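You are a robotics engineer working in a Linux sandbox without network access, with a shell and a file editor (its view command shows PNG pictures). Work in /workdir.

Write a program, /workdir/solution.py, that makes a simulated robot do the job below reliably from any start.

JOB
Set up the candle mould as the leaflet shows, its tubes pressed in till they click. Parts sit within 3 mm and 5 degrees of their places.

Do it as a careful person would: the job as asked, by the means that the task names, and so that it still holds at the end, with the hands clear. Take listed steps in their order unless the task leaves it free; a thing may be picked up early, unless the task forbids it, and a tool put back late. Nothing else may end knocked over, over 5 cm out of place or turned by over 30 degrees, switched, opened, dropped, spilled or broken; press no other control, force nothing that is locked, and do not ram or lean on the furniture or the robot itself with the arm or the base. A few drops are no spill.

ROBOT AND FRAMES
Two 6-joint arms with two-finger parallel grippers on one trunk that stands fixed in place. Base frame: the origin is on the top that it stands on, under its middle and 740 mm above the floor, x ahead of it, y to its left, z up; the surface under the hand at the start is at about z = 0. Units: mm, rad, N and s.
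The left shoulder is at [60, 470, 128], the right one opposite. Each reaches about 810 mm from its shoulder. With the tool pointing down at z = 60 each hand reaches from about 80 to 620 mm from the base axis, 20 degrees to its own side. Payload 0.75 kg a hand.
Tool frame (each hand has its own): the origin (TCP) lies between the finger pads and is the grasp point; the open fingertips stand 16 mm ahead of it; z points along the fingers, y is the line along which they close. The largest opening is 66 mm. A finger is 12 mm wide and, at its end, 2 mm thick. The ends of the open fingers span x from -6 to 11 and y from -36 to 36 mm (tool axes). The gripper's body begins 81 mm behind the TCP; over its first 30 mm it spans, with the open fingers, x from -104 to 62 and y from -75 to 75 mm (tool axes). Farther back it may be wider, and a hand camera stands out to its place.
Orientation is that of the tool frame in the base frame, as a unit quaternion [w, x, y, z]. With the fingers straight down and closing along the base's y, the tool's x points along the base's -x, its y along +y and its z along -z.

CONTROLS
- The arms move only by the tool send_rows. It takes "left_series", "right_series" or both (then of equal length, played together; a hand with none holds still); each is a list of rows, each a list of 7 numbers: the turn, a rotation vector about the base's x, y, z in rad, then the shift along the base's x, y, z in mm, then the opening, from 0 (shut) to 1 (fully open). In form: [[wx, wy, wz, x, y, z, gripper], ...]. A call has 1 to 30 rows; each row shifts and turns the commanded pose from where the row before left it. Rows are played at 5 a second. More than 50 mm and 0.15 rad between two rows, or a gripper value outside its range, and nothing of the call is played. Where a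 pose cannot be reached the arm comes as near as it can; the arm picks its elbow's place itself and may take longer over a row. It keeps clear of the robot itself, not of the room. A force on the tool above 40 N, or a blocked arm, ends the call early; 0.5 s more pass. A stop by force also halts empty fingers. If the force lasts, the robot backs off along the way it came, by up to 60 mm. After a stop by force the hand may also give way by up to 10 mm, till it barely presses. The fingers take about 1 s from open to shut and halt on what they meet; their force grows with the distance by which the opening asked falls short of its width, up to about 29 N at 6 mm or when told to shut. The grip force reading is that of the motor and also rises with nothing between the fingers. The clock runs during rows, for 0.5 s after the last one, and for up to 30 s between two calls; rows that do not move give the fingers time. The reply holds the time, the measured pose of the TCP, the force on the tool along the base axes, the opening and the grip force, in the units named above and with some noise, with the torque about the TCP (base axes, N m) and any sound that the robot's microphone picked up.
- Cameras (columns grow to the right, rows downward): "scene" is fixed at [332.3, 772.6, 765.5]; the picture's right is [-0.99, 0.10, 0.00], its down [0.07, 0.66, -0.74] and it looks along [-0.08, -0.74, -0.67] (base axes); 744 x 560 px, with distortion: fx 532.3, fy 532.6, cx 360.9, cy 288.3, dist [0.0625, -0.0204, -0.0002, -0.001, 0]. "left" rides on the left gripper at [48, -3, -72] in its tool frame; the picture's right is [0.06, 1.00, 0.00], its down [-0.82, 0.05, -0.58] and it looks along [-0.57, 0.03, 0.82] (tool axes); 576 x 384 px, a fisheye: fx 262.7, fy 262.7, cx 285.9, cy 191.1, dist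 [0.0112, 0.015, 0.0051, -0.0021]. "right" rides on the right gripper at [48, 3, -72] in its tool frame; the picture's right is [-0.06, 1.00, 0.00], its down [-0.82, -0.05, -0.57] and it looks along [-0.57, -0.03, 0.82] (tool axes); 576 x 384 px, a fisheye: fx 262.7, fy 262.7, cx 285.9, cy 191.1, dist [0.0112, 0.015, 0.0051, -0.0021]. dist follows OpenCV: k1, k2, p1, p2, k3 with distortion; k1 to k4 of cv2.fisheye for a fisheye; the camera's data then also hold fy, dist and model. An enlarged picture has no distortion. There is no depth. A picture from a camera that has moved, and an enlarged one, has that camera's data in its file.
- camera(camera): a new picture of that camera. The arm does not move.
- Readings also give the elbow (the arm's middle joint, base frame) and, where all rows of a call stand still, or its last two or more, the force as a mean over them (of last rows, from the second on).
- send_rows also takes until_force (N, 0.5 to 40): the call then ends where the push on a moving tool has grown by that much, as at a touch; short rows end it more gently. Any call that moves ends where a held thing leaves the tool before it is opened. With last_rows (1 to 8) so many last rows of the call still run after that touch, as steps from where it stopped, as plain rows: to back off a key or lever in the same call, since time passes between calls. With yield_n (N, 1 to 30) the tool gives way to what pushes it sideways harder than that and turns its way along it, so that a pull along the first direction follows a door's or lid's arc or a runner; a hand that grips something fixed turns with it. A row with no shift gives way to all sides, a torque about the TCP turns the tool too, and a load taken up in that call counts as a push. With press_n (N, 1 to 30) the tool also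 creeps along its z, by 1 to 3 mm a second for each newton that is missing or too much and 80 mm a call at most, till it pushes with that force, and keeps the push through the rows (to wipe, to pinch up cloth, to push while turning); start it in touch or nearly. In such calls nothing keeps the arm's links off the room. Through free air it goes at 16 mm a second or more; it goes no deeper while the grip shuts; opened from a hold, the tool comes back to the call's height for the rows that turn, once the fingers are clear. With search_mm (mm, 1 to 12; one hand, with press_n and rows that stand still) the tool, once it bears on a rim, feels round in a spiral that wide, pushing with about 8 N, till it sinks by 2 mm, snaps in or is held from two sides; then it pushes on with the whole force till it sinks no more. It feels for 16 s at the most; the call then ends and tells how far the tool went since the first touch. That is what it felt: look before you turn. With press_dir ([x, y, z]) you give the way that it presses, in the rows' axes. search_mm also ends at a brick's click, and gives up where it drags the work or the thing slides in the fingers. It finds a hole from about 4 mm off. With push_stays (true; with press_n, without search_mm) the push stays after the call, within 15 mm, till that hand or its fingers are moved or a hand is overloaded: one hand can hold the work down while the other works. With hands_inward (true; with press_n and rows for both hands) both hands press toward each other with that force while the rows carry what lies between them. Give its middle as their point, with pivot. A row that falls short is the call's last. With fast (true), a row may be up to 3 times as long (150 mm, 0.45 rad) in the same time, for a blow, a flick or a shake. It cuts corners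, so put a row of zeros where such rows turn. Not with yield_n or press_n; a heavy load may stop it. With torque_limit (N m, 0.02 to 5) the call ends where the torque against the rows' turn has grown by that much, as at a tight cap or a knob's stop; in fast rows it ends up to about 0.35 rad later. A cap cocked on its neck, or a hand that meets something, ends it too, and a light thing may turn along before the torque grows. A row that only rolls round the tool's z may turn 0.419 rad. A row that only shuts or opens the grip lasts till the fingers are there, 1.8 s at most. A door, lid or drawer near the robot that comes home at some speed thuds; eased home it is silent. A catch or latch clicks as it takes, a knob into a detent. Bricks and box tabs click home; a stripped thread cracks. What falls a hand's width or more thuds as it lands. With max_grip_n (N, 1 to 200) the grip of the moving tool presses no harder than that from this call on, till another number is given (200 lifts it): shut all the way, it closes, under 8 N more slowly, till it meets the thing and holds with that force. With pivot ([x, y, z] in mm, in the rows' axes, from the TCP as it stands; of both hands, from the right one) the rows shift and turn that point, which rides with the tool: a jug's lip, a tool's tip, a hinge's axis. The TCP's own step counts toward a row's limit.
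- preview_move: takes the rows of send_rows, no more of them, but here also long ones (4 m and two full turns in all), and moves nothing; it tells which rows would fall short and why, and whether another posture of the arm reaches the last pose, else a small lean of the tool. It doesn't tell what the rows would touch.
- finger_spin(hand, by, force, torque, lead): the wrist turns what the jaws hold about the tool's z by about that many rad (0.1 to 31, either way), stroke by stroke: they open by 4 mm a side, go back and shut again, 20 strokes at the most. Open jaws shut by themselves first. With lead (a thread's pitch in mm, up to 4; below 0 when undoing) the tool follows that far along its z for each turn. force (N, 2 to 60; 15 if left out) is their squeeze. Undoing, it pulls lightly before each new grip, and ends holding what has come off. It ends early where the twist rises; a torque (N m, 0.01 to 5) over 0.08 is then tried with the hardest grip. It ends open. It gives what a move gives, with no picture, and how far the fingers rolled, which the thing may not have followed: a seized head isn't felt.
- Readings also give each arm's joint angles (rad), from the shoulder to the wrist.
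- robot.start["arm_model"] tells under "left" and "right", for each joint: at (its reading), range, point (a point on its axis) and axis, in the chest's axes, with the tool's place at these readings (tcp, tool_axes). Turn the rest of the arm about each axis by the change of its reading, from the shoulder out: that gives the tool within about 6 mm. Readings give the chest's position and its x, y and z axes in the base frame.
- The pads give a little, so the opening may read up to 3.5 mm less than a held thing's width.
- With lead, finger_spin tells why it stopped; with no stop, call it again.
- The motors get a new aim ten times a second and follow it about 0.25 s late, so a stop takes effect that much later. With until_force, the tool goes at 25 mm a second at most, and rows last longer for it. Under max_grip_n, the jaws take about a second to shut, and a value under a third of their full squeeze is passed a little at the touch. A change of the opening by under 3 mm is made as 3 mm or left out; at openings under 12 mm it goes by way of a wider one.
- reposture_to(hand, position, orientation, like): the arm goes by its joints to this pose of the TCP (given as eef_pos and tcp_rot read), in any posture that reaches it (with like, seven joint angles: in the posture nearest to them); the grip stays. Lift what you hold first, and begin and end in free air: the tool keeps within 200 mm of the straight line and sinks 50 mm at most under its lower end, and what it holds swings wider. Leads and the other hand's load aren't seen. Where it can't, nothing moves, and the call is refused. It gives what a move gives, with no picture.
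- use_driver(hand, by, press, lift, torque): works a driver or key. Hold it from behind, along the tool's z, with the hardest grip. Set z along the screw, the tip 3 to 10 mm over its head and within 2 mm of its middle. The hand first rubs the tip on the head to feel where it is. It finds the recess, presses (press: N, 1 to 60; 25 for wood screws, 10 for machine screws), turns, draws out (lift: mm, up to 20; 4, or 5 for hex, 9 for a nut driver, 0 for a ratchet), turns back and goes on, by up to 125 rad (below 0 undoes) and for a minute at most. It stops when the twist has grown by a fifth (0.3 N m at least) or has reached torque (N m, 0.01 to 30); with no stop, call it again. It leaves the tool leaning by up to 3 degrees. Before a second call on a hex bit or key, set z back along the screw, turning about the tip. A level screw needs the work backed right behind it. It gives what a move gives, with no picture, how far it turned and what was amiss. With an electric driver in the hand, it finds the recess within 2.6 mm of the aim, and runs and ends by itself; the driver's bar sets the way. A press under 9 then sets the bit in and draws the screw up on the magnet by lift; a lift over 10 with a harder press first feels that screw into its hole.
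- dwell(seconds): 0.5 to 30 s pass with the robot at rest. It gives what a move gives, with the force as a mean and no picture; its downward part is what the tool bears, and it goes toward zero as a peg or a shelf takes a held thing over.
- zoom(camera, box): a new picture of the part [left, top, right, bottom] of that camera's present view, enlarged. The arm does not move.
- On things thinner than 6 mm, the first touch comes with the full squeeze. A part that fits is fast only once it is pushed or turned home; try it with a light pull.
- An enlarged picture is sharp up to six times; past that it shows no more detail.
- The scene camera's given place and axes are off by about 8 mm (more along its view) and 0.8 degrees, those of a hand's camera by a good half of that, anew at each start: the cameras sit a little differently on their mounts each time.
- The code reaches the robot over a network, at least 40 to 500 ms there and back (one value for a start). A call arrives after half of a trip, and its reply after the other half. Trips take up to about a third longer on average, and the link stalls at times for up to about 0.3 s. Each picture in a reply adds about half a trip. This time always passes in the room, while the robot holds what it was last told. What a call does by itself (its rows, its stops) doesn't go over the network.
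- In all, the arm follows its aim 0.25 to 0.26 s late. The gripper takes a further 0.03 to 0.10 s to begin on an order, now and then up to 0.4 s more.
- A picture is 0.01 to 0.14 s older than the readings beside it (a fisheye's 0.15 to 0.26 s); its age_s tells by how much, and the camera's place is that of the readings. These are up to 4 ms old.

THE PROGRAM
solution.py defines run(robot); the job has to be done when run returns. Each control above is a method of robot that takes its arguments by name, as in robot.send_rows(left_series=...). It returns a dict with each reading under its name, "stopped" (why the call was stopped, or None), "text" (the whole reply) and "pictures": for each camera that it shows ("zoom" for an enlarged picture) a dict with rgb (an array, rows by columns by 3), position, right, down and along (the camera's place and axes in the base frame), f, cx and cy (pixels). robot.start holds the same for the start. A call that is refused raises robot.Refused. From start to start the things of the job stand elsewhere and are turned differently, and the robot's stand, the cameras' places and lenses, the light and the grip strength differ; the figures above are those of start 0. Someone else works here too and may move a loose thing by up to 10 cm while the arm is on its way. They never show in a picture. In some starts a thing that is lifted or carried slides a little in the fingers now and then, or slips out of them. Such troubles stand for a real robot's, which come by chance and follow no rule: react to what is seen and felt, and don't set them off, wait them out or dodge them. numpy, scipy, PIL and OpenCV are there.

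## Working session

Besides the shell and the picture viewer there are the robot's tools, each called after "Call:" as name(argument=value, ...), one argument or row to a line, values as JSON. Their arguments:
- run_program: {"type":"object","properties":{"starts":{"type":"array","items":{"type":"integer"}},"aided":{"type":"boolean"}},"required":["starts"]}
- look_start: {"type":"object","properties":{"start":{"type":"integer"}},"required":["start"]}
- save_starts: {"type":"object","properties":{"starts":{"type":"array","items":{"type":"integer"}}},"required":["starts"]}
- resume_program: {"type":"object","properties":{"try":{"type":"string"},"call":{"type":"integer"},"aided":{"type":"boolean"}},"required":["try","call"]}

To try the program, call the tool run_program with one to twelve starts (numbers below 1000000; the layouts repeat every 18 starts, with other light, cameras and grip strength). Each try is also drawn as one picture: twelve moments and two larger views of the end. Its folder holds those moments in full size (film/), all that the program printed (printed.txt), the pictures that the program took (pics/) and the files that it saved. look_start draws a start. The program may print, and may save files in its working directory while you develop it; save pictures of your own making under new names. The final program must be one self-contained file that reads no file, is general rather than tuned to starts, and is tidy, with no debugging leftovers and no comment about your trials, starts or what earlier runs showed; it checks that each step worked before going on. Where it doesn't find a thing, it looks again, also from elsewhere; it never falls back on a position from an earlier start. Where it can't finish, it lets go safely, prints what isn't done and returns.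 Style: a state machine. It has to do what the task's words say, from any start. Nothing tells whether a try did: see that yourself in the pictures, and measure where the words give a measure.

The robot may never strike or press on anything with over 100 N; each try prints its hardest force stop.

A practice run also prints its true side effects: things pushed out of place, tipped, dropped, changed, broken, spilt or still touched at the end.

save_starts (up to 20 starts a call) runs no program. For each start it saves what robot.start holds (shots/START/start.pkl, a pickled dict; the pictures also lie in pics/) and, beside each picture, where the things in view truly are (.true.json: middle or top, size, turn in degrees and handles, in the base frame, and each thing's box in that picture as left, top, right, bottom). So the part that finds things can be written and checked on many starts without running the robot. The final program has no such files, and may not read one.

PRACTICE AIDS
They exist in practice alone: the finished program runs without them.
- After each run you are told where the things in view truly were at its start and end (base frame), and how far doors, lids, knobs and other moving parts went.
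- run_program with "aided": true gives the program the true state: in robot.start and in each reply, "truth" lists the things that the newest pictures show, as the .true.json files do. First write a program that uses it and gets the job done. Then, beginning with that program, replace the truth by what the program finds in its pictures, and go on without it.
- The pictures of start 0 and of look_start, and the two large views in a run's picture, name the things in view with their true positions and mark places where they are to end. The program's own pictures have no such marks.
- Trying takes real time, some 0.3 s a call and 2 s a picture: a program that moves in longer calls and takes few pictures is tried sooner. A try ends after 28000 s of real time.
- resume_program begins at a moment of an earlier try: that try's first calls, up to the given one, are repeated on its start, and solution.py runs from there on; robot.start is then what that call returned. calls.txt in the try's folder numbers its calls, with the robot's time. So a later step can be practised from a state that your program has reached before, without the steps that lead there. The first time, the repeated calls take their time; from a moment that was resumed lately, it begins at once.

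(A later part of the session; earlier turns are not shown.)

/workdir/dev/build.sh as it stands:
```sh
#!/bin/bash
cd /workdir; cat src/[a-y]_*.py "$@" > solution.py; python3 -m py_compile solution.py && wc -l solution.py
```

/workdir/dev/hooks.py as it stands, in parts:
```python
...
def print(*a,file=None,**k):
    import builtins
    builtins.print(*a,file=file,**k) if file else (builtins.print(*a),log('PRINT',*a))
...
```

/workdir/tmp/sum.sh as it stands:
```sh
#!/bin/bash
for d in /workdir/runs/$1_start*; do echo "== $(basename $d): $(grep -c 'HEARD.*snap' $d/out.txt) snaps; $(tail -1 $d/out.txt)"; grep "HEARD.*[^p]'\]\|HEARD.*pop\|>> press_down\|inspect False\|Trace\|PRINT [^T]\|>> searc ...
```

Call:
run_program(
  starts=[154,155,156,157,158,159,160,161,162],
)

```text
start 154: the program ran to its end; ended at 831 s after 410 calls; force stops 0; side effects: none; picture: runs/038_start154/film.png
truly, at the start (base frame, mm): pouring pan middle [47.0, -281.0, 13.0], turned -1.0 degrees; wick bar middle [343.0, -187.0, 9.0], turned 110.0 degrees; wick pin middle [296.0, 208.0, 79.0], turned -79.0 degrees; wick pin middle [308.0, 149.0, 79.0], turned -79.0 degrees; wick pin middle [320.0, 90.0, 79.0], turned -79.0 degrees; mould tube middle [66.0, 152.0, 14.0], turned 167.0 degrees; mould tube middle [180.0, 339.0, 14.0], turned -118.0 degrees; mould tube middle [311.0, -21.0, 14.0], turned -157.0 degrees; pin block middle [306.0, 149.0, 25.0], turned -79.0 degrees; tube block middle [180.0, 220.0, 11.0], turned -90.0 degrees
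truly, at the end (base frame, mm): pouring pan middle [210.0, -49.0, 147.0], turned 90.0 degrees; wick bar middle [210.0, -50.0, 158.0], turned 90.0 degrees; wick pin middle [210.0, 10.0, 111.0], turned -167.0 degrees; wick pin middle [210.0, -49.0, 111.0], turned -97.0 degrees; wick pin middle [209.0, -109.0, 111.0], turned -98.0 degrees; mould tube middle [210.0, 10.0, 80.0], turned 75.0 degrees; mould tube middle [210.0, -50.0, 80.0], turned 90.0 degrees; mould tube middle [210.0, -110.0, 80.0], turned -174.0 degrees; tube block middle [180.0, 220.0, 11.0], turned -90.0 degrees; pin block middle [306.0, 149.0, 25.0], turned -79.0 degrees
take: the tube is not under the hand
set_in: the pin has shifted in the fingers
The candle mould is set up.

start 155: the program ran to its end; ended at 751 s after 382 calls; force stops 0; side effects: none; picture: runs/038_start155/film.png
truly, at the start (base frame, mm): pouring pan middle [271.0, -362.0, 13.0], turned 150.0 degrees; wick bar middle [409.0, -190.0, 9.0], turned 62.0 degrees; wick pin middle [316.0, 352.0, 79.0], turned -79.0 degrees; wick pin middle [328.0, 293.0, 79.0], turned -79.0 degrees; wick pin middle [339.0, 234.0, 79.0], turned -79.0 degrees; mould tube middle [401.0, 8.0, 14.0], turned -105.0 degrees; mould tube middle [223.0, 121.0, 60.0], turned 147.0 degrees; mould tube middle [448.0, 142.0, 14.0], turned 154.0 degrees; pin block middle [327.0, 294.0, 25.0], turned -79.0 degrees; tube block middle [230.0, 270.0, 11.0], turned -90.0 degrees; leaflet middle [662.0, -68.0, 133.0], turned -90.0 degrees
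truly, at the end (base frame, mm): pouring pan middle [259.0, 0.0, 147.0], turned 90.0 degrees; wick bar middle [259.0, 1.0, 158.0], turned 90.0 degrees; wick pin middle [259.0, 60.0, 111.0], turned -73.0 degrees; wick pin middle [258.0, 1.0, 111.0], turned -40.0 degrees; wick pin middle [259.0, -59.0, 111.0], turned -98.0 degrees; mould tube middle [260.0, -60.0, 80.0], turned 178.0 degrees; mould tube middle [260.0, 0.0, 80.0], turned 56.0 degrees; mould tube middle [260.0, 60.0, 80.0], turned 44.0 degrees; pin block middle [326.0, 294.0, 25.0], turned -79.0 degrees; tube block middle [230.0, 270.0, 11.0], turned -90.0 degrees
The candle mould is set up.

start 156: the program ran to its end; ended at 1015 s after 431 calls; force stops 0; side effects: none; picture: runs/038_start156/film.png
truly, at the start (base frame, mm): pouring pan middle [161.0, -269.0, 13.0], turned -110.0 degrees; wick bar middle [365.0, -290.0, 9.0], turned 147.0 degrees; wick pin middle [401.0, 260.0, 79.0], turned -90.0 degrees; wick pin middle [401.0, 200.0, 79.0], turned -90.0 degrees; wick pin middle [401.0, 140.0, 79.0], turned -90.0 degrees; mould tube middle [329.0, 270.0, 14.0], turned -178.0 degrees; mould tube middle [478.0, 259.0, 14.0], turned 144.0 degrees; mould tube middle [118.0, 41.0, 14.0], turned 3.0 degrees; tube block middle [280.0, 220.0, 11.0], turned -90.0 degrees; pin block middle [400.0, 200.0, 25.0], turned -90.0 degrees; leaflet middle [658.0, 0.0, 133.0], turned -93.0 degrees
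truly, at the end (base frame, mm): pouring pan middle [311.0, -50.0, 147.0], turned 90.0 degrees; wick bar middle [311.0, -50.0, 158.0], turned 90.0 degrees; wick pin middle [312.0, 10.0, 111.0], turned -84.0 degrees; wick pin middle [311.0, -50.0, 111.0], turned -55.0 degrees; wick pin middle [311.0, -110.0, 111.0], turned -102.0 degrees; mould tube middle [310.0, 10.0, 80.0], turned 40.0 degrees; mould tube middle [310.0, -50.0, 80.0], turned -16.0 degrees; mould tube middle [310.0, -110.0, 80.0], turned 178.0 degrees; tube block middle [280.0, 220.0, 11.0], turned -90.0 degrees; pin block middle [398.0, 200.0, 25.0], turned -90.0 degrees
set_in: the arm does not get to its pose
set_in: the arm does not get to its pose
The candle mould is set up.

start 157: the program ran to its end; ended at 716 s after 355 calls; force stops 0; side effects: none; picture: runs/038_start157/film.png
truly, at the start (base frame, mm): pouring pan middle [125.0, -220.0, 13.0], turned -66.0 degrees; wick bar middle [366.0, -289.0, 9.0], turned -148.0 degrees; wick pin middle [370.0, 214.0, 79.0], turned -79.0 degrees; wick pin middle [381.0, 155.0, 79.0], turned -79.0 degrees; wick pin middle [392.0, 96.0, 79.0], turned -79.0 degrees; mould tube middle [511.0, 137.0, 14.0], turned -176.0 degrees; mould tube middle [117.0, 122.0, 14.0], turned 163.0 degrees; mould tube middle [375.0, 377.0, 14.0], turned 35.0 degrees; pin block middle [380.0, 156.0, 25.0], turned -79.0 degrees; tube block middle [280.0, 220.0, 11.0], turned -90.0 degrees; leaflet middle [671.0, -56.0, 133.0], turned -85.0 degrees
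truly, at the end (base frame, mm): pouring pan middle [310.0, -51.0, 147.0], turned -90.0 degrees; wick bar middle [310.0, -50.0, 158.0], turned 90.0 degrees; wick pin middle [309.0, 10.0, 111.0], turned -35.0 degrees; wick pin middle [309.0, -50.0, 111.0], turned -38.0 degrees; wick pin middle [310.0, -110.0, 111.0], turned -100.0 degrees; mould tube middle [310.0, -110.0, 80.0], turned 63.0 degrees; mould tube middle [310.0, -50.0, 80.0], turned 90.0 degrees; mould tube middle [310.0, 10.0, 80.0], turned 60.0 degrees; tube block middle [280.0, 220.0, 11.0], turned -90.0 degrees; pin block middle [380.0, 156.0, 25.0], turned -78.0 degrees
The candle mould is set up.

start 158: the program ran to its end; ended at 874 s after 416 calls; force stops 0; side effects: none; picture: runs/038_start158/film.png
truly, at the start (base frame, mm): pouring pan middle [161.0, -279.0, 13.0], turned -80.0 degrees; wick bar middle [359.0, -273.0, 9.0], turned 130.0 degrees; wick pin middle [383.0, 311.0, 79.0], turned -54.0 degrees; wick pin middle [418.0, 262.0, 79.0], turned -54.0 degrees; wick pin middle [453.0, 213.0, 79.0], turned -54.0 degrees; mould tube middle [417.0, 133.0, 14.0], turned 81.0 degrees; mould tube middle [186.0, 29.0, 14.0], turned -12.0 degrees; mould tube middle [243.0, 161.0, 14.0], turned 90.0 degrees; pin block middle [417.0, 262.0, 25.0], turned -54.0 degrees; tube block middle [230.0, 270.0, 11.0], turned -90.0 degrees; leaflet middle [632.0, -113.0, 133.0], turned -81.0 degrees
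truly, at the end (base frame, mm): pouring pan middle [261.0, 0.0, 147.0], turned 90.0 degrees; wick bar middle [261.0, 0.0, 158.0], turned -90.0 degrees; wick pin middle [261.0, 60.0, 111.0], turned -137.0 degrees; wick pin middle [262.0, 0.0, 111.0], turned -125.0 degrees; wick pin middle [262.0, -60.0, 111.0], turned -61.0 degrees; mould tube middle [260.0, 60.0, 80.0], turned 65.0 degrees; mould tube middle [260.0, -60.0, 80.0], turned 180.0 degrees; mould tube middle [260.0, 0.0, 80.0], turned -177.0 degrees; pin block middle [416.0, 263.0, 25.0], turned -54.0 degrees; tube block middle [230.0, 270.0, 11.0], turned -90.0 degrees
carry: stopped in row 5 (right hand): the held thing left the tool; the commanded pose is now the measured one
The candle mould is set up.

start 159: the program ran to its end; ended at 811 s after 405 calls; force stops 0; side effects: none; picture: runs/038_start159/film.png
truly, at the start (base frame, mm): pouring pan middle [299.0, -337.0, 13.0], turned -135.0 degrees; wick bar middle [501.0, -132.0, 9.0], turned 170.0 degrees; wick pin middle [380.0, 145.0, 79.0], turned -71.0 degrees; wick pin middle [399.0, 88.0, 79.0], turned -71.0 degrees; wick pin middle [418.0, 31.0, 79.0], turned -71.0 degrees; mould tube middle [169.0, 277.0, 14.0], turned 18.0 degrees; mould tube middle [160.0, -3.0, 14.0], turned -58.0 degrees; mould tube middle [495.0, 344.0, 14.0], turned 124.0 degrees; pin block middle [397.0, 88.0, 25.0], turned -71.0 degrees; tube block middle [280.0, 220.0, 11.0], turned -90.0 degrees; leaflet middle [713.0, -127.0, 133.0], turned -89.0 degrees
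truly, at the end (base frame, mm): pouring pan middle [310.0, -51.0, 147.0], turned 90.0 degrees; wick bar middle [311.0, -51.0, 158.0], turned -90.0 degrees; wick pin middle [311.0, -51.0, 111.0], turned -13.0 degrees; wick pin middle [311.0, 9.0, 111.0], turned -16.0 degrees; wick pin middle [311.0, -111.0, 111.0], turned -63.0 degrees; mould tube middle [310.0, -50.0, 80.0], turned 107.0 degrees; mould tube middle [310.0, -110.0, 80.0], turned -133.0 degrees; mould tube middle [310.0, 10.0, 80.0], turned 53.0 degrees; tube block middle [280.0, 220.0, 11.0], turned -90.0 degrees
take: the tube is not under the hand
The candle mould is set up.

start 160: the program ran to its end; ended at 732 s after 372 calls; force stops 0; side effects: none; picture: runs/038_start160/film.png
truly, at the start (base frame, mm): pouring pan middle [331.0, 244.0, 13.0], turned 112.0 degrees; wick bar middle [-17.0, 169.0, 9.0], turned 10.0 degrees; wick pin middle [57.0, -302.0, 79.0], turned 106.0 degrees; wick pin middle [41.0, -245.0, 79.0], turned 106.0 degrees; wick pin middle [24.0, -187.0, 79.0], turned 106.0 degrees; mould tube middle [210.0, -83.0, 14.0], turned 156.0 degrees; mould tube middle [355.0, -257.0, 14.0], turned -87.0 degrees; mould tube middle [317.0, 32.0, 14.0], turned 105.0 degrees; tube block middle [170.0, -270.0, 11.0], turned 90.0 degrees
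truly, at the end (base frame, mm): pouring pan middle [141.0, 1.0, 147.0], turned 90.0 degrees; wick bar middle [141.0, 1.0, 158.0], turned -90.0 degrees; wick pin middle [141.0, 2.0, 111.0], turned 35.0 degrees; wick pin middle [141.0, -58.0, 111.0], turned 30.0 degrees; wick pin middle [141.0, 62.0, 111.0], turned 2.0 degrees; mould tube middle [140.0, -60.0, 80.0], turned -75.0 degrees; mould tube middle [140.0, 60.0, 80.0], turned -106.0 degrees; mould tube middle [140.0, 0.0, 80.0], turned -13.0 degrees; tube block middle [170.0, -270.0, 11.0], turned 90.0 degrees
The candle mould is set up.

start 161: the program ran to its end; ended at 788 s after 384 calls; force stops 0; side effects: none; picture: runs/038_start161/film.png
truly, at the start (base frame, mm): pouring pan middle [190.0, -224.0, 13.0], turned 104.0 degrees; wick bar middle [432.0, -234.0, 9.0], turned -131.0 degrees; wick pin middle [470.0, 160.0, 79.0], turned -91.0 degrees; wick pin middle [469.0, 100.0, 79.0], turned -91.0 degrees; wick pin middle [468.0, 40.0, 79.0], turned -91.0 degrees; mould tube middle [401.0, 281.0, 14.0], turned 9.0 degrees; mould tube middle [209.0, 385.0, 14.0], turned -167.0 degrees; mould tube middle [382.0, -179.0, 14.0], turned 81.0 degrees; tube block middle [280.0, 220.0, 11.0], turned -90.0 degrees; pin block middle [468.0, 101.0, 25.0], turned -91.0 degrees; leaflet middle [666.0, 9.0, 133.0], turned -79.0 degrees
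truly, at the end (base frame, mm): pouring pan middle [310.0, -51.0, 147.0], turned 90.0 degrees; wick bar middle [309.0, -51.0, 158.0], turned 90.0 degrees; wick pin middle [309.0, 8.0, 111.0], turned -61.0 degrees; wick pin middle [310.0, -52.0, 111.0], turned -75.0 degrees; wick pin middle [310.0, -112.0, 111.0], turned -82.0 degrees; mould tube middle [310.0, -50.0, 80.0], turned -30.0 degrees; mould tube middle [310.0, 10.0, 80.0], turned 0.0 degrees; mould tube middle [310.0, -110.0, 80.0], turned -164.0 degrees; tube block middle [280.0, 220.0, 11.0], turned -90.0 degrees
take: the tube is not under the hand
The candle mould is set up.

start 162: the program ran to its end; ended at 875 s after 410 calls; force stops 0; side effects: none; picture: runs/038_start162/film.png
truly, at the start (base frame, mm): pouring pan middle [304.0, 391.0, 13.0], turned 9.0 degrees; wick bar middle [25.0, 196.0, 9.0], turned 128.0 degrees; wick pin middle [6.0, -178.0, 79.0], turned 95.0 degrees; wick pin middle [2.0, -118.0, 79.0], turned 95.0 degrees; mould tube middle [311.0, -255.0, 14.0], turned -22.0 degrees; mould tube middle [211.0, -273.0, 14.0], turned -178.0 degrees; mould tube middle [255.0, 132.0, 14.0], turned -169.0 degrees; tube block middle [299.0, -165.0, 11.0], turned 71.0 degrees; pin block middle [7.0, -178.0, 25.0], turned 94.0 degrees
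truly, at the end (base frame, mm): pouring pan middle [190.0, 50.0, 147.0], turned -91.0 degrees; wick bar middle [191.0, 50.0, 158.0], turned 89.0 degrees; wick pin middle [190.0, -9.0, 111.0], turned 14.0 degrees; wick pin middle [191.0, 50.0, 111.0], turned 41.0 degrees; wick pin middle [191.0, 111.0, 111.0], turned 47.0 degrees; mould tube middle [190.0, -10.0, 80.0], turned -160.0 degrees; mould tube middle [190.0, 110.0, 80.0], turned 3.0 degrees; mould tube middle [190.0, 50.0, 80.0], turned -32.0 degrees; tube block middle [299.0, -165.0, 11.0], turned 71.0 degrees
take: the pan is not under the hand
carry: stopped in row 6 (left hand): the held thing left the tool; the commanded pose is now the measured one
The candle mould is set up.
```

```bash
cd /workdir && cp -r src bak/src_038 && cp solution.py bak/solution_038.py && ls runs/038_start156 && cat runs/038_start156/printed.txt && ls runs/038_start156/pics | wc -l && ls runs/038_start156/pics | tr '\n' ' ' | cut -c1-3000
```

```text
calls.txt
film
film.png
pics
printed.txt
solution.py
set_in: the arm does not get to its pose
set_in: the arm does not get to its pose
The candle mould is set up.
248
000_left.json 000_left.png 000_right.json 000_right.png 000_scene.json 000_scene.png 004_left.json 004_left.png 005_zoom.json 005_zoom.png 006_zoom.json 006_zoom.png 011_left.json 011_left.png 012_zoom.json 012_zoom.png 017_left.json 017_left.png 020_left.json 020_left.png 021_zoom.json 021_zoom.png 024_left.json 024_left.png 026_left.json 026_left.png 027_zoom.json 027_zoom.png 030_left.json 030_left.png 031_zoom.json 031_zoom.png 037_right.json 037_right.png 038_zoom.json 038_zoom.png 039_zoom.json 039_zoom.png 042_right.json 042_right.png 043_zoom.json 043_zoom.png 046_right.json 046_right.png 049_right.json 049_right.png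 050_zoom.json 050_zoom.png 053_right.json 053_right.png 054_zoom.json 054_zoom.png 056_right.json 056_right.png 058_zoom.json 058_zoom.png 060_right.json 060_right.png 061_zoom.json 061_zoom.png 064_zoom.json 064_zoom.png 070_zoom.json 070_zoom.png 072_zoom.json 072_zoom.png 076_right.json 076_right.png 080_zoom.json 080_zoom.png 082_zoom.json 082_zoom.png 091_zoom.json 091_zoom.png 095_zoom.json 095_zoom.png 098_zoom.json 098_zoom.png 104_zoom.json 104_zoom.png 110_zoom.json 110_zoom.png 114_zoom.json 114_zoom.png 125_zoom.json 125_zoom.png 130_zoom.json 130_zoom.png 132_zoom.json 132_zoom.png 146_left.json 146_left.png 149_zoom.json 149_zoom.png 151_zoom.json 151_zoom.png 160_zoom.json 160_zoom.png 164_zoom.json 164_zoom.png 169_zoom.json 169_zoom.png 174_zoom.json 174_zoom.png 183_zoom.json 183_zoom.png 188_left.json 188_left.png 191_zoom.json 191_zoom.png 193_zoom.json 193_zoom.png 204_zoom.json 204_zoom.png 208_zoom.json 208_zoom.png 213_zoom.json 213_zoom.png 218_zoom.json 218_zoom.png 224_zoom.json 224_zoom.png 227_zoom.json 227_zoom.png 230_zoom.json 230_zoom.png 232_zoom.json 232_zoom.png 237_zoom.json 237_zoom.png 243_zoom.json 243_zoom.png 246_zoom.json 246_zoom.png 251_zoom.json 251_zoom.png 256_zoom.json 256_zoom.png 260_zoom.json 260_zoom.png 269_zoom.json 269_zoom.png 272_zoom.json 272_zoom.png 273_zoom.json 273_zoom.png 274_zoom.json 274_zoom.png 280_zoom.json 280_zoom.png 282_right.json 282_right.png 284_zoom.json 284_zoom.png 286_zoom.json 286_zoom.png 294_zoom.json 294_zoom.png 297_zoom.json 297_zoom.png 299_zoom.json 299_zoom.png 304_zoom.json 304_zoom.png 309_zoom.json 309_zoom.png 313_zoom.json 313_zoom.png 315_zoom.json 315_zoom.png 317_right.json 317_right.png 320_zoom.json 320_zoom.png 322_zoom.json 322_zoom.png 330_zoom.json 330_zoom.png 332_zoom.json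 332_zoom.png 337_zoom.json 337_zoom.png 340_zoom.json 340_zoom.png 343_zoom.json 343_zoom.png 350_zoom.json 350_zoom.png 353_left.json 353_left.png 356_zoom.json 356_zoom.png 358_zoom.json 358_zoom.png 368_zoom.json 368_zoom.png 370_zoom.json 370_zoom.png 375_zoom.json 375_zoom.png 379_zoom.json 379_zoom.png 391_zoom.json 391_zoom.png 394_left.json 394_left.png 397_zoom.json 397_zoom.png 399_zoom.json 399_zoom.png 406_zoom.json 406_zoom.png 408_zoom.json 408_zoom.png 411_zoom.json 411_zoom.png 416_zoom.json 416_zoom.png 421_zoom.json 421_zoom.png 436_zo
```

View /workdir/runs/038_start156/film.png

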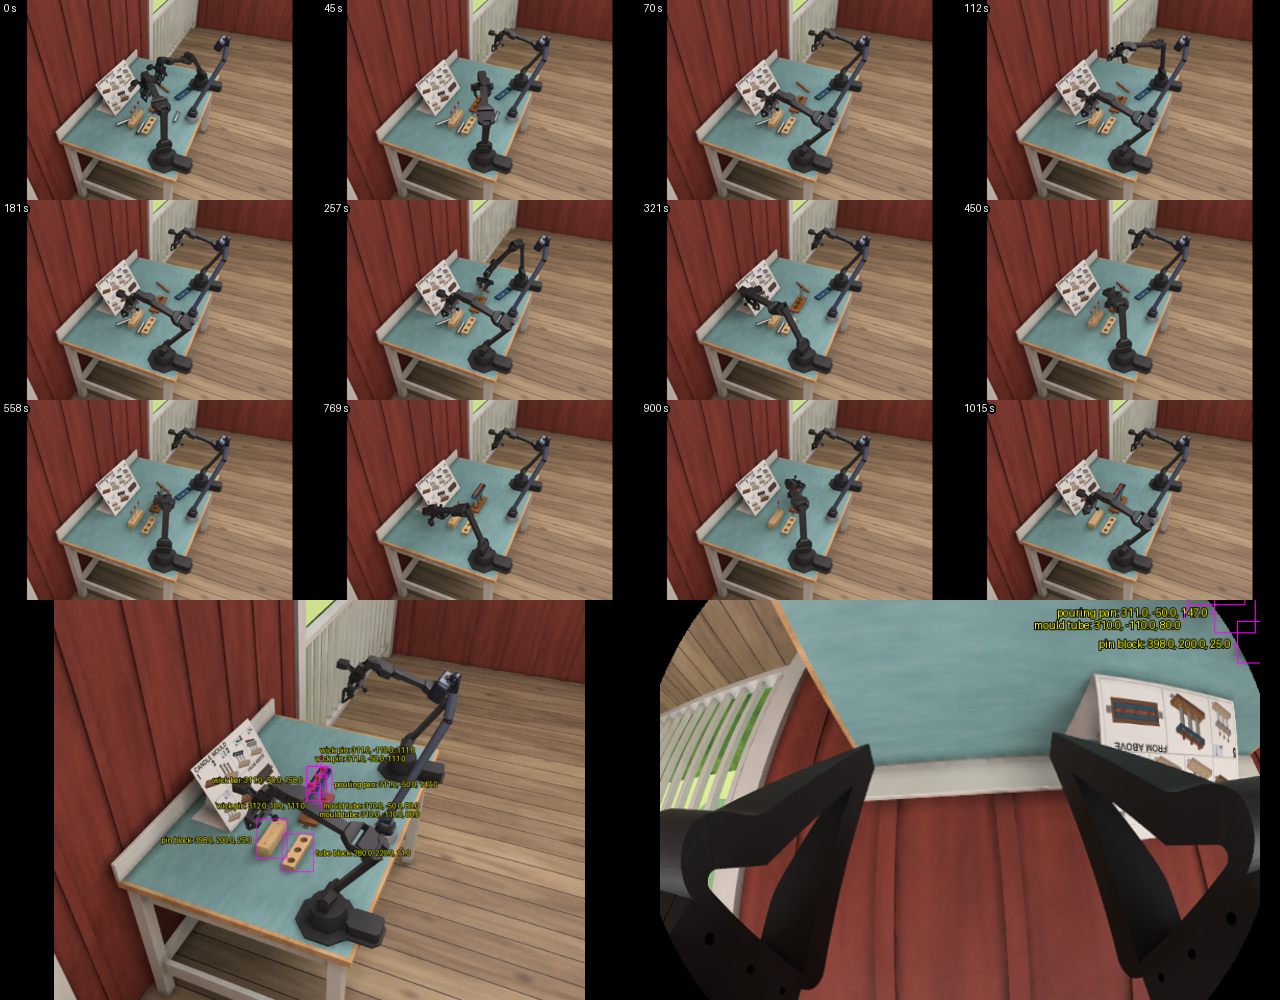

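```bash
cd /workdir && ls runs/038_start156/pics | grep png | tr '\n' ' ' | sed 's/.png//g' | cut -c600-; echo; python3 - <<'E'
import json,glob,numpy as np
L=[l.split() for l in open('runs/038_start156/calls.txt')]
print(L[:3],len(L))
s=''
for l in L[255:]:
    s+=f"{l[0]}:{l[1]}{'' if l[3]=='send_rows' else ' '+l[3].upper()} | "
print(s)
E
```

```text
zoom 246_zoom 251_zoom 256_zoom 260_zoom 269_zoom 272_zoom 273_zoom 274_zoom 280_zoom 282_right 284_zoom 286_zoom 294_zoom 297_zoom 299_zoom 304_zoom 309_zoom 313_zoom 315_zoom 317_right 320_zoom 322_zoom 330_zoom 332_zoom 337_zoom 340_zoom 343_zoom 350_zoom 353_left 356_zoom 358_zoom 368_zoom 370_zoom 375_zoom 379_zoom 391_zoom 394_left 397_zoom 399_zoom 406_zoom 408_zoom 411_zoom 416_zoom 421_zoom 436_zoom 440_right 443_zoom 445_zoom 452_zoom 454_zoom 459_zoom 462_zoom 473_zoom 477_zoom 478_zoom 479_zoom 480_zoom 481_zoom 

[['1', '4.4', 's', 'send_rows'], ['2', '10.3', 's', 'send_rows'], ['3', '10.7', 's', 'camera']] 431
256:641.7 | 257:642.2 ZOOM | 258:644.8 | 259:646.6 | 260:648.4 | 261:650.1 | 262:650.6 ZOOM | 263:653.4 | 264:655.2 | 265:657.0 | 266:657.4 ZOOM | 267:661.2 | 268:663.0 | 269:665.6 | 270:666.0 ZOOM | 271:671.3 | 272:671.7 ZOOM | 273:679.2 | 274:679.6 CAMERA | 275:682.0 | 276:685.3 | 277:685.8 ZOOM | 278:688.2 | 279:688.7 ZOOM | 280:691.0 | 281:693.2 | 282:695.0 | 283:696.8 | 284:698.7 | 285:701.5 | 286:701.9 ZOOM | 287:708.7 | 288:709.2 ZOOM | 289:712.1 | 290:713.9 | 291:715.6 | 292:717.4 | 293:717.8 ZOOM | 294:720.4 | 295:722.2 | 296:722.6 ZOOM | 297:725.1 | 298:726.9 | 299:727.4 ZOOM | 300:730.1 | 301:731.8 | 302:733.6 | 303:735.3 | 304:737.9 | 305:738.3 ZOOM | 306:748.6 | 307:755.0 | 308:755.5 CAMERA | 309:757.9 | 310:761.2 | 311:761.7 ZOOM | 312:764.2 | 313:764.7 ZOOM | 314:767.0 | 315:768.8 | 316:770.5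 | 317:772.4 | 318:774.6 | 319:776.4 | 320:778.4 | 321:781.5 | 322:782.0 ZOOM | 323:787.9 | 324:788.3 ZOOM | 325:791.0 | 326:792.9 | 327:794.6 | 328:796.6 | 329:797.1 ZOOM | 330:799.8 | 331:801.6 | 332:803.4 | 333:803.8 ZOOM | 334:807.6 | 335:810.6 | 336:813.3 | 337:815.1 | 338:816.9 | 339:819.6 | 340:821.4 | 341:823.2 | 342:824.9 | 343:827.6 | 344:828.0 ZOOM | 345:832.2 | 346:836.4 | 347:836.9 CAMERA | 348:839.2 | 349:842.7 | 350:843.1 ZOOM | 351:845.6 | 352:846.1 ZOOM | 353:848.4 | 354:850.5 | 355:852.3 | 356:854.3 | 357:857.5 | 358:858.0 ZOOM | 359:863.4 | 360:863.9 ZOOM | 361:866.5 | 362:868.3 | 363:868.8 ZOOM | 364:871.4 | 365:873.1 | 366:874.9 | 367:876.9 | 368:877.3 ZOOM | 369:879.7 | 370:881.5 | 371:883.2 | 372:885.0 | 373:885.5 ZOOM | 374:889.3 | 375:891.1 | 376:892.9 | 377:895.9 | 378:897.6 | 379:900.4 | 380:902.1 | 381:903.9 | 382:906.7 | 383:908.5 | 384:910.2 | 385:912.0 | 386:914.5 | 387:915.0 ZOOM | 388:923.0 | 389:924.9 | 390:931.5 | 391:931.9 CAMERA | 392:934.2 | 393:937.6 | 394:938.0 ZOOM | 395:940.5 | 396:940.9 ZOOM | 397:943.3 | 398:945.1 | 399:947.3 | 400:949.3 | 401:952.4 | 402:952.8 ZOOM | 403:957.5 | 404:957.9 ZOOM | 405:960.6 | 406:962.4 | 407:964.1 | 408:965.9 | 409:966.4 ZOOM | 410:968.9 | 411:970.7 | 412:971.1 ZOOM | 413:974.9 | 414:976.6 | 415:978.4 | 416:981.4 | 417:983.1 | 418:984.9 | 419:987.5 | 420:990.0 | 421:991.8 | 422:994.3 | 423:994.8 ZOOM | 424:997.9 | 425:1000.9 | 426:1001.4 ZOOM | 427:1002.8 ZOOM | 428:1004.1 ZOOM | 429:1005.5 ZOOM | 430:1007.6 ZOOM | 431:1015.0 | 
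```

```bash
cd /workdir && df -h . | tail -1 && du -sh runs && rm -rf runs/024_* runs/025_* runs/026_* runs/033_* runs/034_* && dev/build.sh dev/hooks.py
```

```text
/dev/vda        252G  7.3G   74G   9% /
5.7G	runs
2524 solution.py
```

Call:
run_program(
  starts=[156,163,164,165,166,167,168,169,170],
)

```text
start 156: the program ran to its end; ended at 922 s after 376 calls; force stops 0; side effects: none; picture: runs/039_start156/film.png
truly, at the start (base frame, mm): pouring pan middle [161.0, -269.0, 13.0], turned -110.0 degrees; wick bar middle [365.0, -290.0, 9.0], turned 147.0 degrees; wick pin middle [401.0, 260.0, 79.0], turned -90.0 degrees; wick pin middle [401.0, 200.0, 79.0], turned -90.0 degrees; wick pin middle [401.0, 140.0, 79.0], turned -90.0 degrees; mould tube middle [329.0, 270.0, 14.0], turned -178.0 degrees; mould tube middle [478.0, 259.0, 14.0], turned 144.0 degrees; mould tube middle [118.0, 41.0, 14.0], turned 3.0 degrees; tube block middle [280.0, 220.0, 11.0], turned -90.0 degrees; pin block middle [400.0, 200.0, 25.0], turned -90.0 degrees; leaflet middle [658.0, 0.0, 133.0], turned -93.0 degrees
truly, at the end (base frame, mm): pouring pan middle [311.0, -50.0, 147.0], turned 90.0 degrees; wick bar middle [311.0, -51.0, 158.0], turned -90.0 degrees; wick pin middle [311.0, 10.0, 111.0], turned -57.0 degrees; wick pin middle [312.0, -51.0, 111.0], turned -54.0 degrees; wick pin middle [312.0, -111.0, 111.0], turned -105.0 degrees; mould tube middle [310.0, 10.0, 80.0], turned -19.0 degrees; mould tube middle [310.0, -50.0, 80.0], turned -16.0 degrees; mould tube middle [310.0, -110.0, 80.0], turned 180.0 degrees; tube block middle [280.0, 220.0, 11.0], turned -90.0 degrees; pin block middle [401.0, 200.0, 25.0], turned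 -90.0 degrees
carry: stopped in row 5 (right hand): the held thing left the tool; the commanded pose is now the measured one
The candle mould is set up.

start 163: the program ran to its end; ended at 823 s after 423 calls; force stops 0; side effects: none; picture: runs/039_start163/film.png
truly, at the start (base frame, mm): pouring pan middle [328.0, 230.0, 13.0], turned -2.0 degrees; wick bar middle [145.0, 138.0, 9.0], turned 15.0 degrees; wick pin middle [99.0, -309.0, 79.0], turned 90.0 degrees; wick pin middle [99.0, -249.0, 79.0], turned 90.0 degrees; wick pin middle [99.0, -189.0, 79.0], turned 90.0 degrees; mould tube middle [164.0, -308.0, 14.0], turned 7.0 degrees; mould tube middle [267.0, -430.0, 14.0], turned 89.0 degrees; mould tube middle [-34.0, -180.0, 14.0], turned -14.0 degrees; tube block middle [220.0, -270.0, 11.0], turned 90.0 degrees
truly, at the end (base frame, mm): pouring pan middle [190.0, 1.0, 147.0], turned 90.0 degrees; wick bar middle [189.0, 2.0, 158.0], turned -90.0 degrees; wick pin middle [189.0, 2.0, 111.0], turned 14.0 degrees; wick pin middle [188.0, 62.0, 111.0], turned 56.0 degrees; wick pin middle [190.0, -58.0, 111.0], turned -164.0 degrees; mould tube middle [190.0, 0.0, 80.0], turned -91.0 degrees; mould tube middle [190.0, 60.0, 80.0], turned -13.0 degrees; mould tube middle [190.0, -60.0, 80.0], turned -134.0 degrees; tube block middle [220.0, -270.0, 11.0], turned 90.0 degrees; pin block middle [100.0, -251.0, 25.0], turned 90.0 degrees
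take: the tube is not under the hand
The candle mould is set up.

start 164: the program ran to its end; ended at 820 s after 361 calls; force stops 0; side effects: none; picture: runs/039_start164/film.png
truly, at the start (base frame, mm): pouring pan middle [193.0, -308.0, 13.0], turned 135.0 degrees; wick bar middle [438.0, -159.0, 9.0], turned -161.0 degrees; wick pin middle [536.0, 260.0, 79.0], turned -99.0 degrees; wick pin middle [526.0, 201.0, 79.0], turned -99.0 degrees; wick pin middle [517.0, 142.0, 79.0], turned -99.0 degrees; mould tube middle [418.0, 178.0, 14.0], turned -110.0 degrees; mould tube middle [281.0, 491.0, 14.0], turned 47.0 degrees; mould tube middle [381.0, 284.0, 14.0], turned 167.0 degrees; tube block middle [280.0, 320.0, 11.0], turned -90.0 degrees; pin block middle [525.0, 202.0, 25.0], turned -99.0 degrees
truly, at the end (base frame, mm): pouring pan middle [311.0, 49.0, 147.0], turned 90.0 degrees; wick bar middle [311.0, 49.0, 158.0], turned -90.0 degrees; wick pin middle [311.0, 49.0, 111.0], turned -75.0 degrees; wick pin middle [311.0, 109.0, 111.0], turned -75.0 degrees; wick pin middle [310.0, -11.0, 111.0], turned -68.0 degrees; mould tube middle [310.0, -10.0, 80.0], turned -29.0 degrees; mould tube middle [310.0, 50.0, 80.0], turned 3.0 degrees; mould tube middle [310.0, 110.0, 80.0], turned 0.0 degrees; tube block middle [280.0, 320.0, 11.0], turned -90.0 degrees; pin block middle [526.0, 202.0, 25.0], turned -99.0 degrees
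The candle mould is set up.

start 165: the program ran to its end; ended at 724 s after 364 calls; force stops 0; side effects: none; picture: runs/039_start165/film.png
truly, at the start (base frame, mm): pouring pan middle [283.0, -318.0, 13.0], turned 135.0 degrees; wick bar middle [170.0, -18.0, 9.0], turned 100.0 degrees; wick pin middle [517.0, 226.0, 79.0], turned -119.0 degrees; wick pin middle [487.0, 174.0, 79.0], turned -119.0 degrees; wick pin middle [458.0, 122.0, 79.0], turned -119.0 degrees; mould tube middle [527.0, 340.0, 14.0], turned 25.0 degrees; mould tube middle [149.0, 165.0, 14.0], turned 32.0 degrees; mould tube middle [280.0, 378.0, 14.0], turned 95.0 degrees; leaflet middle [691.0, -141.0, 133.0], turned -89.0 degrees; pin block middle [487.0, 175.0, 25.0], turned -119.0 degrees; tube block middle [280.0, 220.0, 11.0], turned -90.0 degrees
truly, at the end (base frame, mm): pouring pan middle [309.0, -50.0, 147.0], turned -90.0 degrees; wick bar middle [309.0, -51.0, 158.0], turned 90.0 degrees; wick pin middle [309.0, -52.0, 111.0], turned -113.0 degrees; wick pin middle [310.0, 10.0, 111.0], turned -87.0 degrees; wick pin middle [308.0, -111.0, 111.0], turned -105.0 degrees; mould tube middle [310.0, 10.0, 80.0], turned 46.0 degrees; mould tube middle [310.0, -110.0, 80.0], turned 178.0 degrees; mould tube middle [310.0, -50.0, 80.0], turned -16.0 degrees; tube block middle [280.0, 220.0, 11.0], turned -90.0 degrees; pin block middle [485.0, 175.0, 25.0], turned -119.0 degrees
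The candle mould is set up.

start 166: the program ran to its end; ended at 749 s after 335 calls; force stops 0; side effects: none; picture: runs/039_start166/film.png
truly, at the start (base frame, mm): pouring pan middle [198.0, -256.0, 13.0], turned 122.0 degrees; wick bar middle [387.0, -409.0, 9.0], turned 123.0 degrees; wick pin middle [387.0, 245.0, 79.0], turned -102.0 degrees; wick pin middle [374.0, 186.0, 79.0], turned -102.0 degrees; wick pin middle [362.0, 127.0, 79.0], turned -102.0 degrees; mould tube middle [148.0, -31.0, 14.0], turned -66.0 degrees; mould tube middle [253.0, 402.0, 14.0], turned 21.0 degrees; mould tube middle [243.0, -46.0, 14.0], turned -10.0 degrees; pin block middle [373.0, 187.0, 25.0], turned -102.0 degrees; tube block middle [280.0, 220.0, 11.0], turned -90.0 degrees; leaflet middle [568.0, -71.0, 133.0], turned -98.0 degrees
truly, at the end (base frame, mm): pouring pan middle [309.0, -50.0, 147.0], turned 90.0 degrees; wick bar middle [309.0, -51.0, 158.0], turned 90.0 degrees; wick pin middle [309.0, 8.0, 111.0], turned -81.0 degrees; wick pin middle [308.0, -52.0, 111.0], turned -43.0 degrees; wick pin middle [309.0, -111.0, 111.0], turned -51.0 degrees; mould tube middle [310.0, 10.0, 80.0], turned 76.0 degrees; mould tube middle [310.0, -50.0, 80.0], turned 104.0 degrees; mould tube middle [310.0, -110.0, 80.0], turned -164.0 degrees; tube block middle [280.0, 220.0, 11.0], turned -90.0 degrees; pin block middle [373.0, 187.0, 25.0], turned -102.0 degrees
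The candle mould is set up.

start 167: the program ran to its end; ended at 806 s after 354 calls; force stops 0; side effects: none; picture: runs/039_start167/film.png
truly, at the start (base frame, mm): pouring pan middle [492.0, -353.0, 13.0], turned 157.0 degrees; wick bar middle [391.0, -218.0, 9.0], turned 167.0 degrees; wick pin middle [359.0, 306.0, 79.0], turned -67.0 degrees; wick pin middle [383.0, 251.0, 79.0], turned -67.0 degrees; wick pin middle [407.0, 196.0, 79.0], turned -67.0 degrees; mould tube middle [325.0, 101.0, 14.0], turned -83.0 degrees; mould tube middle [164.0, -2.0, 14.0], turned -53.0 degrees; mould tube middle [185.0, 186.0, 14.0], turned 163.0 degrees; tube block middle [280.0, 220.0, 11.0], turned -90.0 degrees; pin block middle [381.0, 251.0, 25.0], turned -67.0 degrees; leaflet middle [667.0, -29.0, 133.0], turned -77.0 degrees
truly, at the end (base frame, mm): pouring pan middle [310.0, -51.0, 147.0], turned -90.0 degrees; wick bar middle [311.0, -50.0, 158.0], turned 90.0 degrees; wick pin middle [311.0, -49.0, 111.0], turned -46.0 degrees; wick pin middle [310.0, 11.0, 111.0], turned -169.0 degrees; wick pin middle [311.0, -109.0, 111.0], turned -106.0 degrees; mould tube middle [310.0, 10.0, 80.0], turned 15.0 degrees; mould tube middle [310.0, -110.0, 80.0], turned 179.0 degrees; mould tube middle [310.0, -50.0, 80.0], turned 89.0 degrees; pin block middle [380.0, 252.0, 25.0], turned -66.0 degrees; tube block middle [280.0, 220.0, 11.0], turned -90.0 degrees
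The candle mould is set up.

start 168: the program ran to its end; ended at 821 s after 378 calls; force stops 0; side effects: none; picture: runs/039_start168/film.png
truly, at the start (base frame, mm): pouring pan middle [152.0, -255.0, 13.0], turned -11.0 degrees; wick bar middle [334.0, -180.0, 9.0], turned 130.0 degrees; wick pin middle [424.0, 238.0, 79.0], turned -81.0 degrees; wick pin middle [434.0, 179.0, 79.0], turned -81.0 degrees; wick pin middle [443.0, 120.0, 79.0], turned -81.0 degrees; mould tube middle [246.0, 104.0, 60.0], turned 52.0 degrees; mould tube middle [214.0, 35.0, 14.0], turned -35.0 degrees; mould tube middle [214.0, -71.0, 14.0], turned -3.0 degrees; pin block middle [432.0, 180.0, 25.0], turned -81.0 degrees; tube block middle [280.0, 320.0, 11.0], turned -90.0 degrees; leaflet middle [669.0, 22.0, 133.0], turned -85.0 degrees
truly, at the end (base frame, mm): pouring pan middle [310.0, 50.0, 147.0], turned 89.0 degrees; wick bar middle [309.0, 49.0, 158.0], turned 89.0 degrees; wick pin middle [310.0, 109.0, 111.0], turned -38.0 degrees; wick pin middle [309.0, 49.0, 111.0], turned -38.0 degrees; wick pin middle [308.0, -11.0, 111.0], turned -76.0 degrees; mould tube middle [310.0, 50.0, 80.0], turned -38.0 degrees; mould tube middle [310.0, 110.0, 80.0], turned 15.0 degrees; mould tube middle [310.0, -10.0, 80.0], turned -149.0 degrees; tube block middle [280.0, 320.0, 11.0], turned -90.0 degrees; pin block middle [432.0, 179.0, 25.0], turned -81.0 degrees
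take: the tube has been moved
The candle mould is set up.

start 169: the program ran to its end; ended at 816 s after 400 calls; force stops 0; side effects: none; picture: runs/039_start169/film.png
truly, at the start (base frame, mm): pouring pan middle [183.0, -248.0, 13.0], turned -74.0 degrees; wick bar middle [156.0, 9.0, 9.0], turned -23.0 degrees; wick pin middle [509.0, 315.0, 79.0], turned -113.0 degrees; wick pin middle [485.0, 260.0, 79.0], turned -113.0 degrees; wick pin middle [462.0, 205.0, 79.0], turned -113.0 degrees; mould tube middle [369.0, 496.0, 14.0], turned 141.0 degrees; mould tube middle [300.0, 187.0, 14.0], turned 94.0 degrees; mould tube middle [129.0, 315.0, 14.0], turned -52.0 degrees; tube block middle [280.0, 320.0, 11.0], turned -90.0 degrees; pin block middle [484.0, 261.0, 25.0], turned -113.0 degrees; leaflet middle [693.0, -52.0, 133.0], turned -95.0 degrees
truly, at the end (base frame, mm): pouring pan middle [309.0, 49.0, 147.0], turned 90.0 degrees; wick bar middle [309.0, 49.0, 158.0], turned -90.0 degrees; wick pin middle [309.0, 108.0, 111.0], turned -113.0 degrees; wick pin middle [309.0, 48.0, 111.0], turned -111.0 degrees; wick pin middle [309.0, -11.0, 111.0], turned 2.0 degrees; mould tube middle [310.0, 50.0, 80.0], turned 1.0 degrees; mould tube middle [310.0, -10.0, 80.0], turned -42.0 degrees; mould tube middle [310.0, 110.0, 80.0], turned -16.0 degrees; tube block middle [280.0, 320.0, 11.0], turned -90.0 degrees; pin block middle [483.0, 261.0, 25.0], turned -114.0 degrees
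set_in: the pan does not go in
take: the bar is not under the hand
The candle mould is set up.

start 170: the program ran to its end; ended at 775 s after 345 calls; force stops 0; side effects: none; picture: runs/039_start170/film.png
truly, at the start (base frame, mm): pouring pan middle [332.0, -291.0, 13.0], turned 103.0 degrees; wick bar middle [122.0, -112.0, 9.0], turned -113.0 degrees; wick pin middle [359.0, 254.0, 79.0], turned -91.0 degrees; wick pin middle [358.0, 194.0, 79.0], turned -91.0 degrees; wick pin middle [358.0, 134.0, 79.0], turned -91.0 degrees; mould tube middle [181.0, 41.0, 14.0], turned -122.0 degrees; mould tube middle [468.0, 39.0, 14.0], turned -91.0 degrees; mould tube middle [481.0, 272.0, 14.0], turned -129.0 degrees; pin block middle [357.0, 195.0, 25.0], turned -91.0 degrees; tube block middle [280.0, 220.0, 11.0], turned -90.0 degrees; leaflet middle [677.0, 26.0, 133.0], turned -92.0 degrees
truly, at the end (base frame, mm): pouring pan middle [311.0, -50.0, 147.0], turned -90.0 degrees; wick bar middle [311.0, -51.0, 158.0], turned 90.0 degrees; wick pin middle [311.0, -51.0, 111.0], turned -57.0 degrees; wick pin middle [311.0, 9.0, 111.0], turned -45.0 degrees; wick pin middle [312.0, -110.0, 111.0], turned -32.0 degrees; mould tube middle [310.0, 10.0, 80.0], turned 58.0 degrees; mould tube middle [310.0, -110.0, 80.0], turned -20.0 degrees; mould tube middle [310.0, -50.0, 80.0], turned 74.0 degrees; tube block middle [280.0, 220.0, 11.0], turned -90.0 degrees; pin block middle [357.0, 195.0, 25.0], turned -90.0 degrees
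The candle mould is set up.
```

```bash
cd /workdir && tmp/sum.sh 039 150 | grep -v "HEARD \['heard: snap'\]"; grep -n -B32 -A30 "the pan does not go in" runs/039_start169/out.txt | cut -c1-170
```

```text
== 039_start156: 3 snaps; [376] END real 794 cpu 116 MB 259
[218] PRINT carry: stopped in row 5 (right hand): the held thing left the tool; the commanded pose is now the measured one
[225] >> search 580s c3 
== 039_start163: 3 snaps; [423] END real 769 cpu 113 MB 249
[95] PRINT take: the tube is not under the hand
[96] >> search 209s c1 
[152] >> put_down 315s c2 
== 039_start164: 3 snaps; [361] END real 732 cpu 105 MB 220
== 039_start165: 3 snaps; [364] END real 674 cpu 105 MB 209
== 039_start166: 3 snaps; [335] END real 689 cpu 116 MB 233
== 039_start167: 3 snaps; [354] END real 717 cpu 110 MB 235
== 039_start168: 3 snaps; [378] END real 806 cpu 169 MB 246
[56] PRINT take: the tube has been moved
[57] >> search 181s c0 
== 039_start169: 3 snaps; [400] END real 743 cpu 111 MB 216
[152] >> press_down 342s c2 
[205]    lowered False [0.3 0.  0.  0.  1.3 4.9] [-2.6, -2.0, -3.0] 53.6 26.5 []
[205] PRINT set_in: the pan does not go in
[230] PRINT take: the bar is not under the hand
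[231] >> search 509s c3 
== 039_start170: 3 snaps; [345] END real 722 cpu 115 MB 238
139-[177]    fit76 <genexpr> pan 0.55 n321 m0.39 [ 0.   0.  -0.1 -2.2  7.5 -3.2]
140-[177]    fit77 <genexpr> pan 0.94 n710 m0.75 [ 0.   0.  -0.2 -0.3  1.2  3.1]
141-[177]    fit78 <genexpr> pan 0.84 n321 m0.60 [ 0.   0.  -0.2 -0.7  2.3 -5.2]
142-[177]    fit79 <genexpr> pan 0.73 n710 m0.53 [  0.    0.   -0.2   3.3 -11.3   4.1]
143-[177]    fit80 <genexpr> pan 0.75 n321 m0.54 [  0.    0.   -0.2   3.3 -11.3  -3.2]
144-[177]    fit81 <genexpr> pan 0.50 n661 m0.39 [ 0.   0.  -0.2  0.5 -1.6  3.8]
145-[177]    fit82 <genexpr> pan 0.57 n313 m0.42 [ 0.   0.  -0.1  1.5 -4.9 -3.8]
146-[177]    fit83 <genexpr> pan 0.47 n653 m0.34 [ 0.   0.  -0.2  2.9 -9.4  3.7]
147-[177]    fit84 <genexpr> pan 0.47 n277 m0.34 [ 0.   0.  -0.1 -1.8  6.7 -2.7]
148-[177]    fit85 <genexpr> pan 0.63 n593 m0.49 [ 0.   0.  -0.2 -0.1  1.2  3.2]
149-[177]    fit86 <genexpr> pan 0.62 n269 m0.46 [ 0.   0.  -0.2  0.2  0.  -4.1]
150-[177] >> take 394s c3 ('right', 'pan', array([ 179., -245.,   12.]), 0.0, np.float64(8.8), np.float64(66.0))
151-[182]    fit87 measure pan 0.95 n543 m0.68 [-0.3 -0.6 -0.3 -0.6 -0.2 -0.4]
152-[184]    fit88 measure pan 0.94 n541 m0.67 [ 0.1 -0.1 -0.1  0.2 -0.  -0.4]
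153-[187]    settle 2.5 -> [-0.4 -0.3 -0.2] [0.2 0.1 0.1] 3
154-[190]    settle 1.2 -> [-0.5 -1.4 -0.4] [-0.2  0.  -0.3] 2
155-[192] >> carry 428s c3 
156-[193]    fit89 find_held pan 0.77 n352 m0.53 [-0.2 -0.1 -0.  -0.4  0.8 -0.1]
157-[193]    fit90 find_held pan 0.94 n532 m0.69 [-0.1  0.3  0.  -0.5  0.8 -0.1]
158-[193]    fit91 find_held pan 0.67 n568 m0.50 [ 0.2 -0.3  0.1 -0.5  1.  -0.2]
159-[193]    fit92 measure_held pan 0.94 n532 m0.69 [-0.1  0.3  0.  -0.5  0.8 -0.1]
160-[195] >> set_in 438s c3 
161-[196]    fit93 measure_held pan 0.93 n526 m0.70 [ 0.1 -0.2 -0.  -0.1 -0.1  0.1]
162-[196]    fit94 measure stand 0.92 n213 m0.64 [-0.1 -0.2 -0.1  0.3  0.2  2.5]
163-[200]    settle 4.1 -> [-0.5 -0.1 -1.5] [-0.   0.1  0.2] 3
164-[201]    fit95 measure_held pan 0.93 n526 m0.70 [-0. -0.  0. -0. -0. -0.]
165-[201]    fit96 measure stand 0.83 n206 m0.62 [-0.2 -0.1  0.   0.1  0.1  1.6]
166-[203]    settle 1.5 -> [-0.1 -0.4 -0.5] [-0.1 -0.1  0.3] 1
167-[204]    fit97 measure_held pan 0.92 n526 m0.69 [-0.  0. -0. -0. -0. -0.]
168-[204]    fit98 measure stand 0.83 n192 m0.61 [ 0.1 -0.2  0.   0.5  0.5  2.1]
169-[204]    lined [-0.1 -0.1  0.3 -0.3 -0.1 10. ] [-2.8, -5.7, -4.3] 53.6 27.1 []
170-[205]    lowered False [0.3 0.  0.  0.  1.3 4.9] [-2.6, -2.0, -3.0] 53.6 26.5 []
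171:[205] PRINT set_in: the pan does not go in
172-[205] >> recover 453s c3 
173-[206] >> carry 455s c3 
174-[207]    fit99 find_held pan 0.76 n354 m0.55 [ 0.2 -0.6 -0.   0.1  0.   0.2]
175-[207]    fit100 find_held pan 0.94 n531 m0.71 [ 0.  -0.1 -0.   0.   0.   0. ]
176-[207]    fit101 find_held pan 0.65 n570 m0.49 [-0.1 -0.5 -0.   0.  -0.1  0. ]
177-[207]    fit102 measure_held pan 0.94 n531 m0.71 [ 0.  -0.1 -0.   0.   0.   0. ]
178-[208] >> set_in 458s c3 
179-[209]    fit103 measure_held pan 0.94 n525 m0.71 [-0.   0.1  0.   0.   0.   0. ]
180-[209]    fit104 measure stand 0.85 n211 m0.60 [-0.2 -0.1  0.  -0.3 -0.6  1.8]
181-[213]    settle 1.2 -> [ 1.3  0.6 -0.2] [-0.1 -0.  -0.1] 3
182-[214]    fit105 measure_held pan 0.94 n526 m0.70 [ 0.  0. -0. -0. -0.  0.]
183-[214]    fit106 measure stand 0.82 n206 m0.62 [-0.1 -0.   0.   0.3  0.5  1.8]
184-[215]    settle 0.4 -> [ 0.1 -0.3 -0.2] [ 0.   0.1 -0.1] 0
185-[216]    fit107 measure_held pan 0.94 n526 m0.70 [-0. -0.  0. -0.  0. -0.]
186-[216]    fit108 measure stand 0.82 n191 m0.60 [ 0.1 -0.1  0.   0.6  1.1  2. ]
187-[216]    lined [-0.   0.  -0.  -0.  -0.3 10.6] [-0.1, -2.0, -3.3] 53.6 26.8 []
188-[217]    lowered True [ 0.1  0.1 -0.  -0.1  0.8  1.1] [1.0, 2.9, -1.4] 53.6 26.6 []
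189-[217] >> release 472s c3 
190-[220]    fit109 measure stand 1.00 n198 m0.81 [-0.1  0.  -0.   0.4  0.6  2. ]
191-[220]    fit110 inspect pan 0.88 n537 m0.67 [-0.1 -0.2  0.   0.5  0.6  0.8]
192-[220]    fit111 inspect pan 0.90 n545 m0.69 [-0.1 -0.7  0.1  0.6  0.7  0.8]
193-[220]    inspect True pan 
194-[220] >> choose 476s c3 
195-[222]    fit112 <genexpr> bar 0.79 n222 m0.63 [ 0.   0.  -0.1 -0.   0.5  1.5]
196-[222]    fit113 <genexpr> bar 0.82 n159 m0.40 [ -0.    0.   -0.1   0.4   0.3 -10.7]
197-[222]    fit114 <genexpr> bar 0.52 n253 m0.40 [ 0.   0.  -0.  -5.5  2.9  0.9]
198-[222]    fit115 <genexpr> bar 0.83 n190 m0.41 [  0.   -0.   -0.1  -6.3   3.2 -11.7]
199-[222]    fit116 <genexpr> bar 0.53 n266 m0.43 [ 0.   0.  -0.  -1.1  1.   2.9]
200-[222]    fit117 <genexpr> bar 0.87 n203 m0.45 [  0.   -0.   -0.1   0.3   0.4 -12.3]
201-[222]    fit118 <genexpr> bar 0.56 n273 m0.45 [ 0.   0.  -0.  -5.4  2.9  1.9]
```

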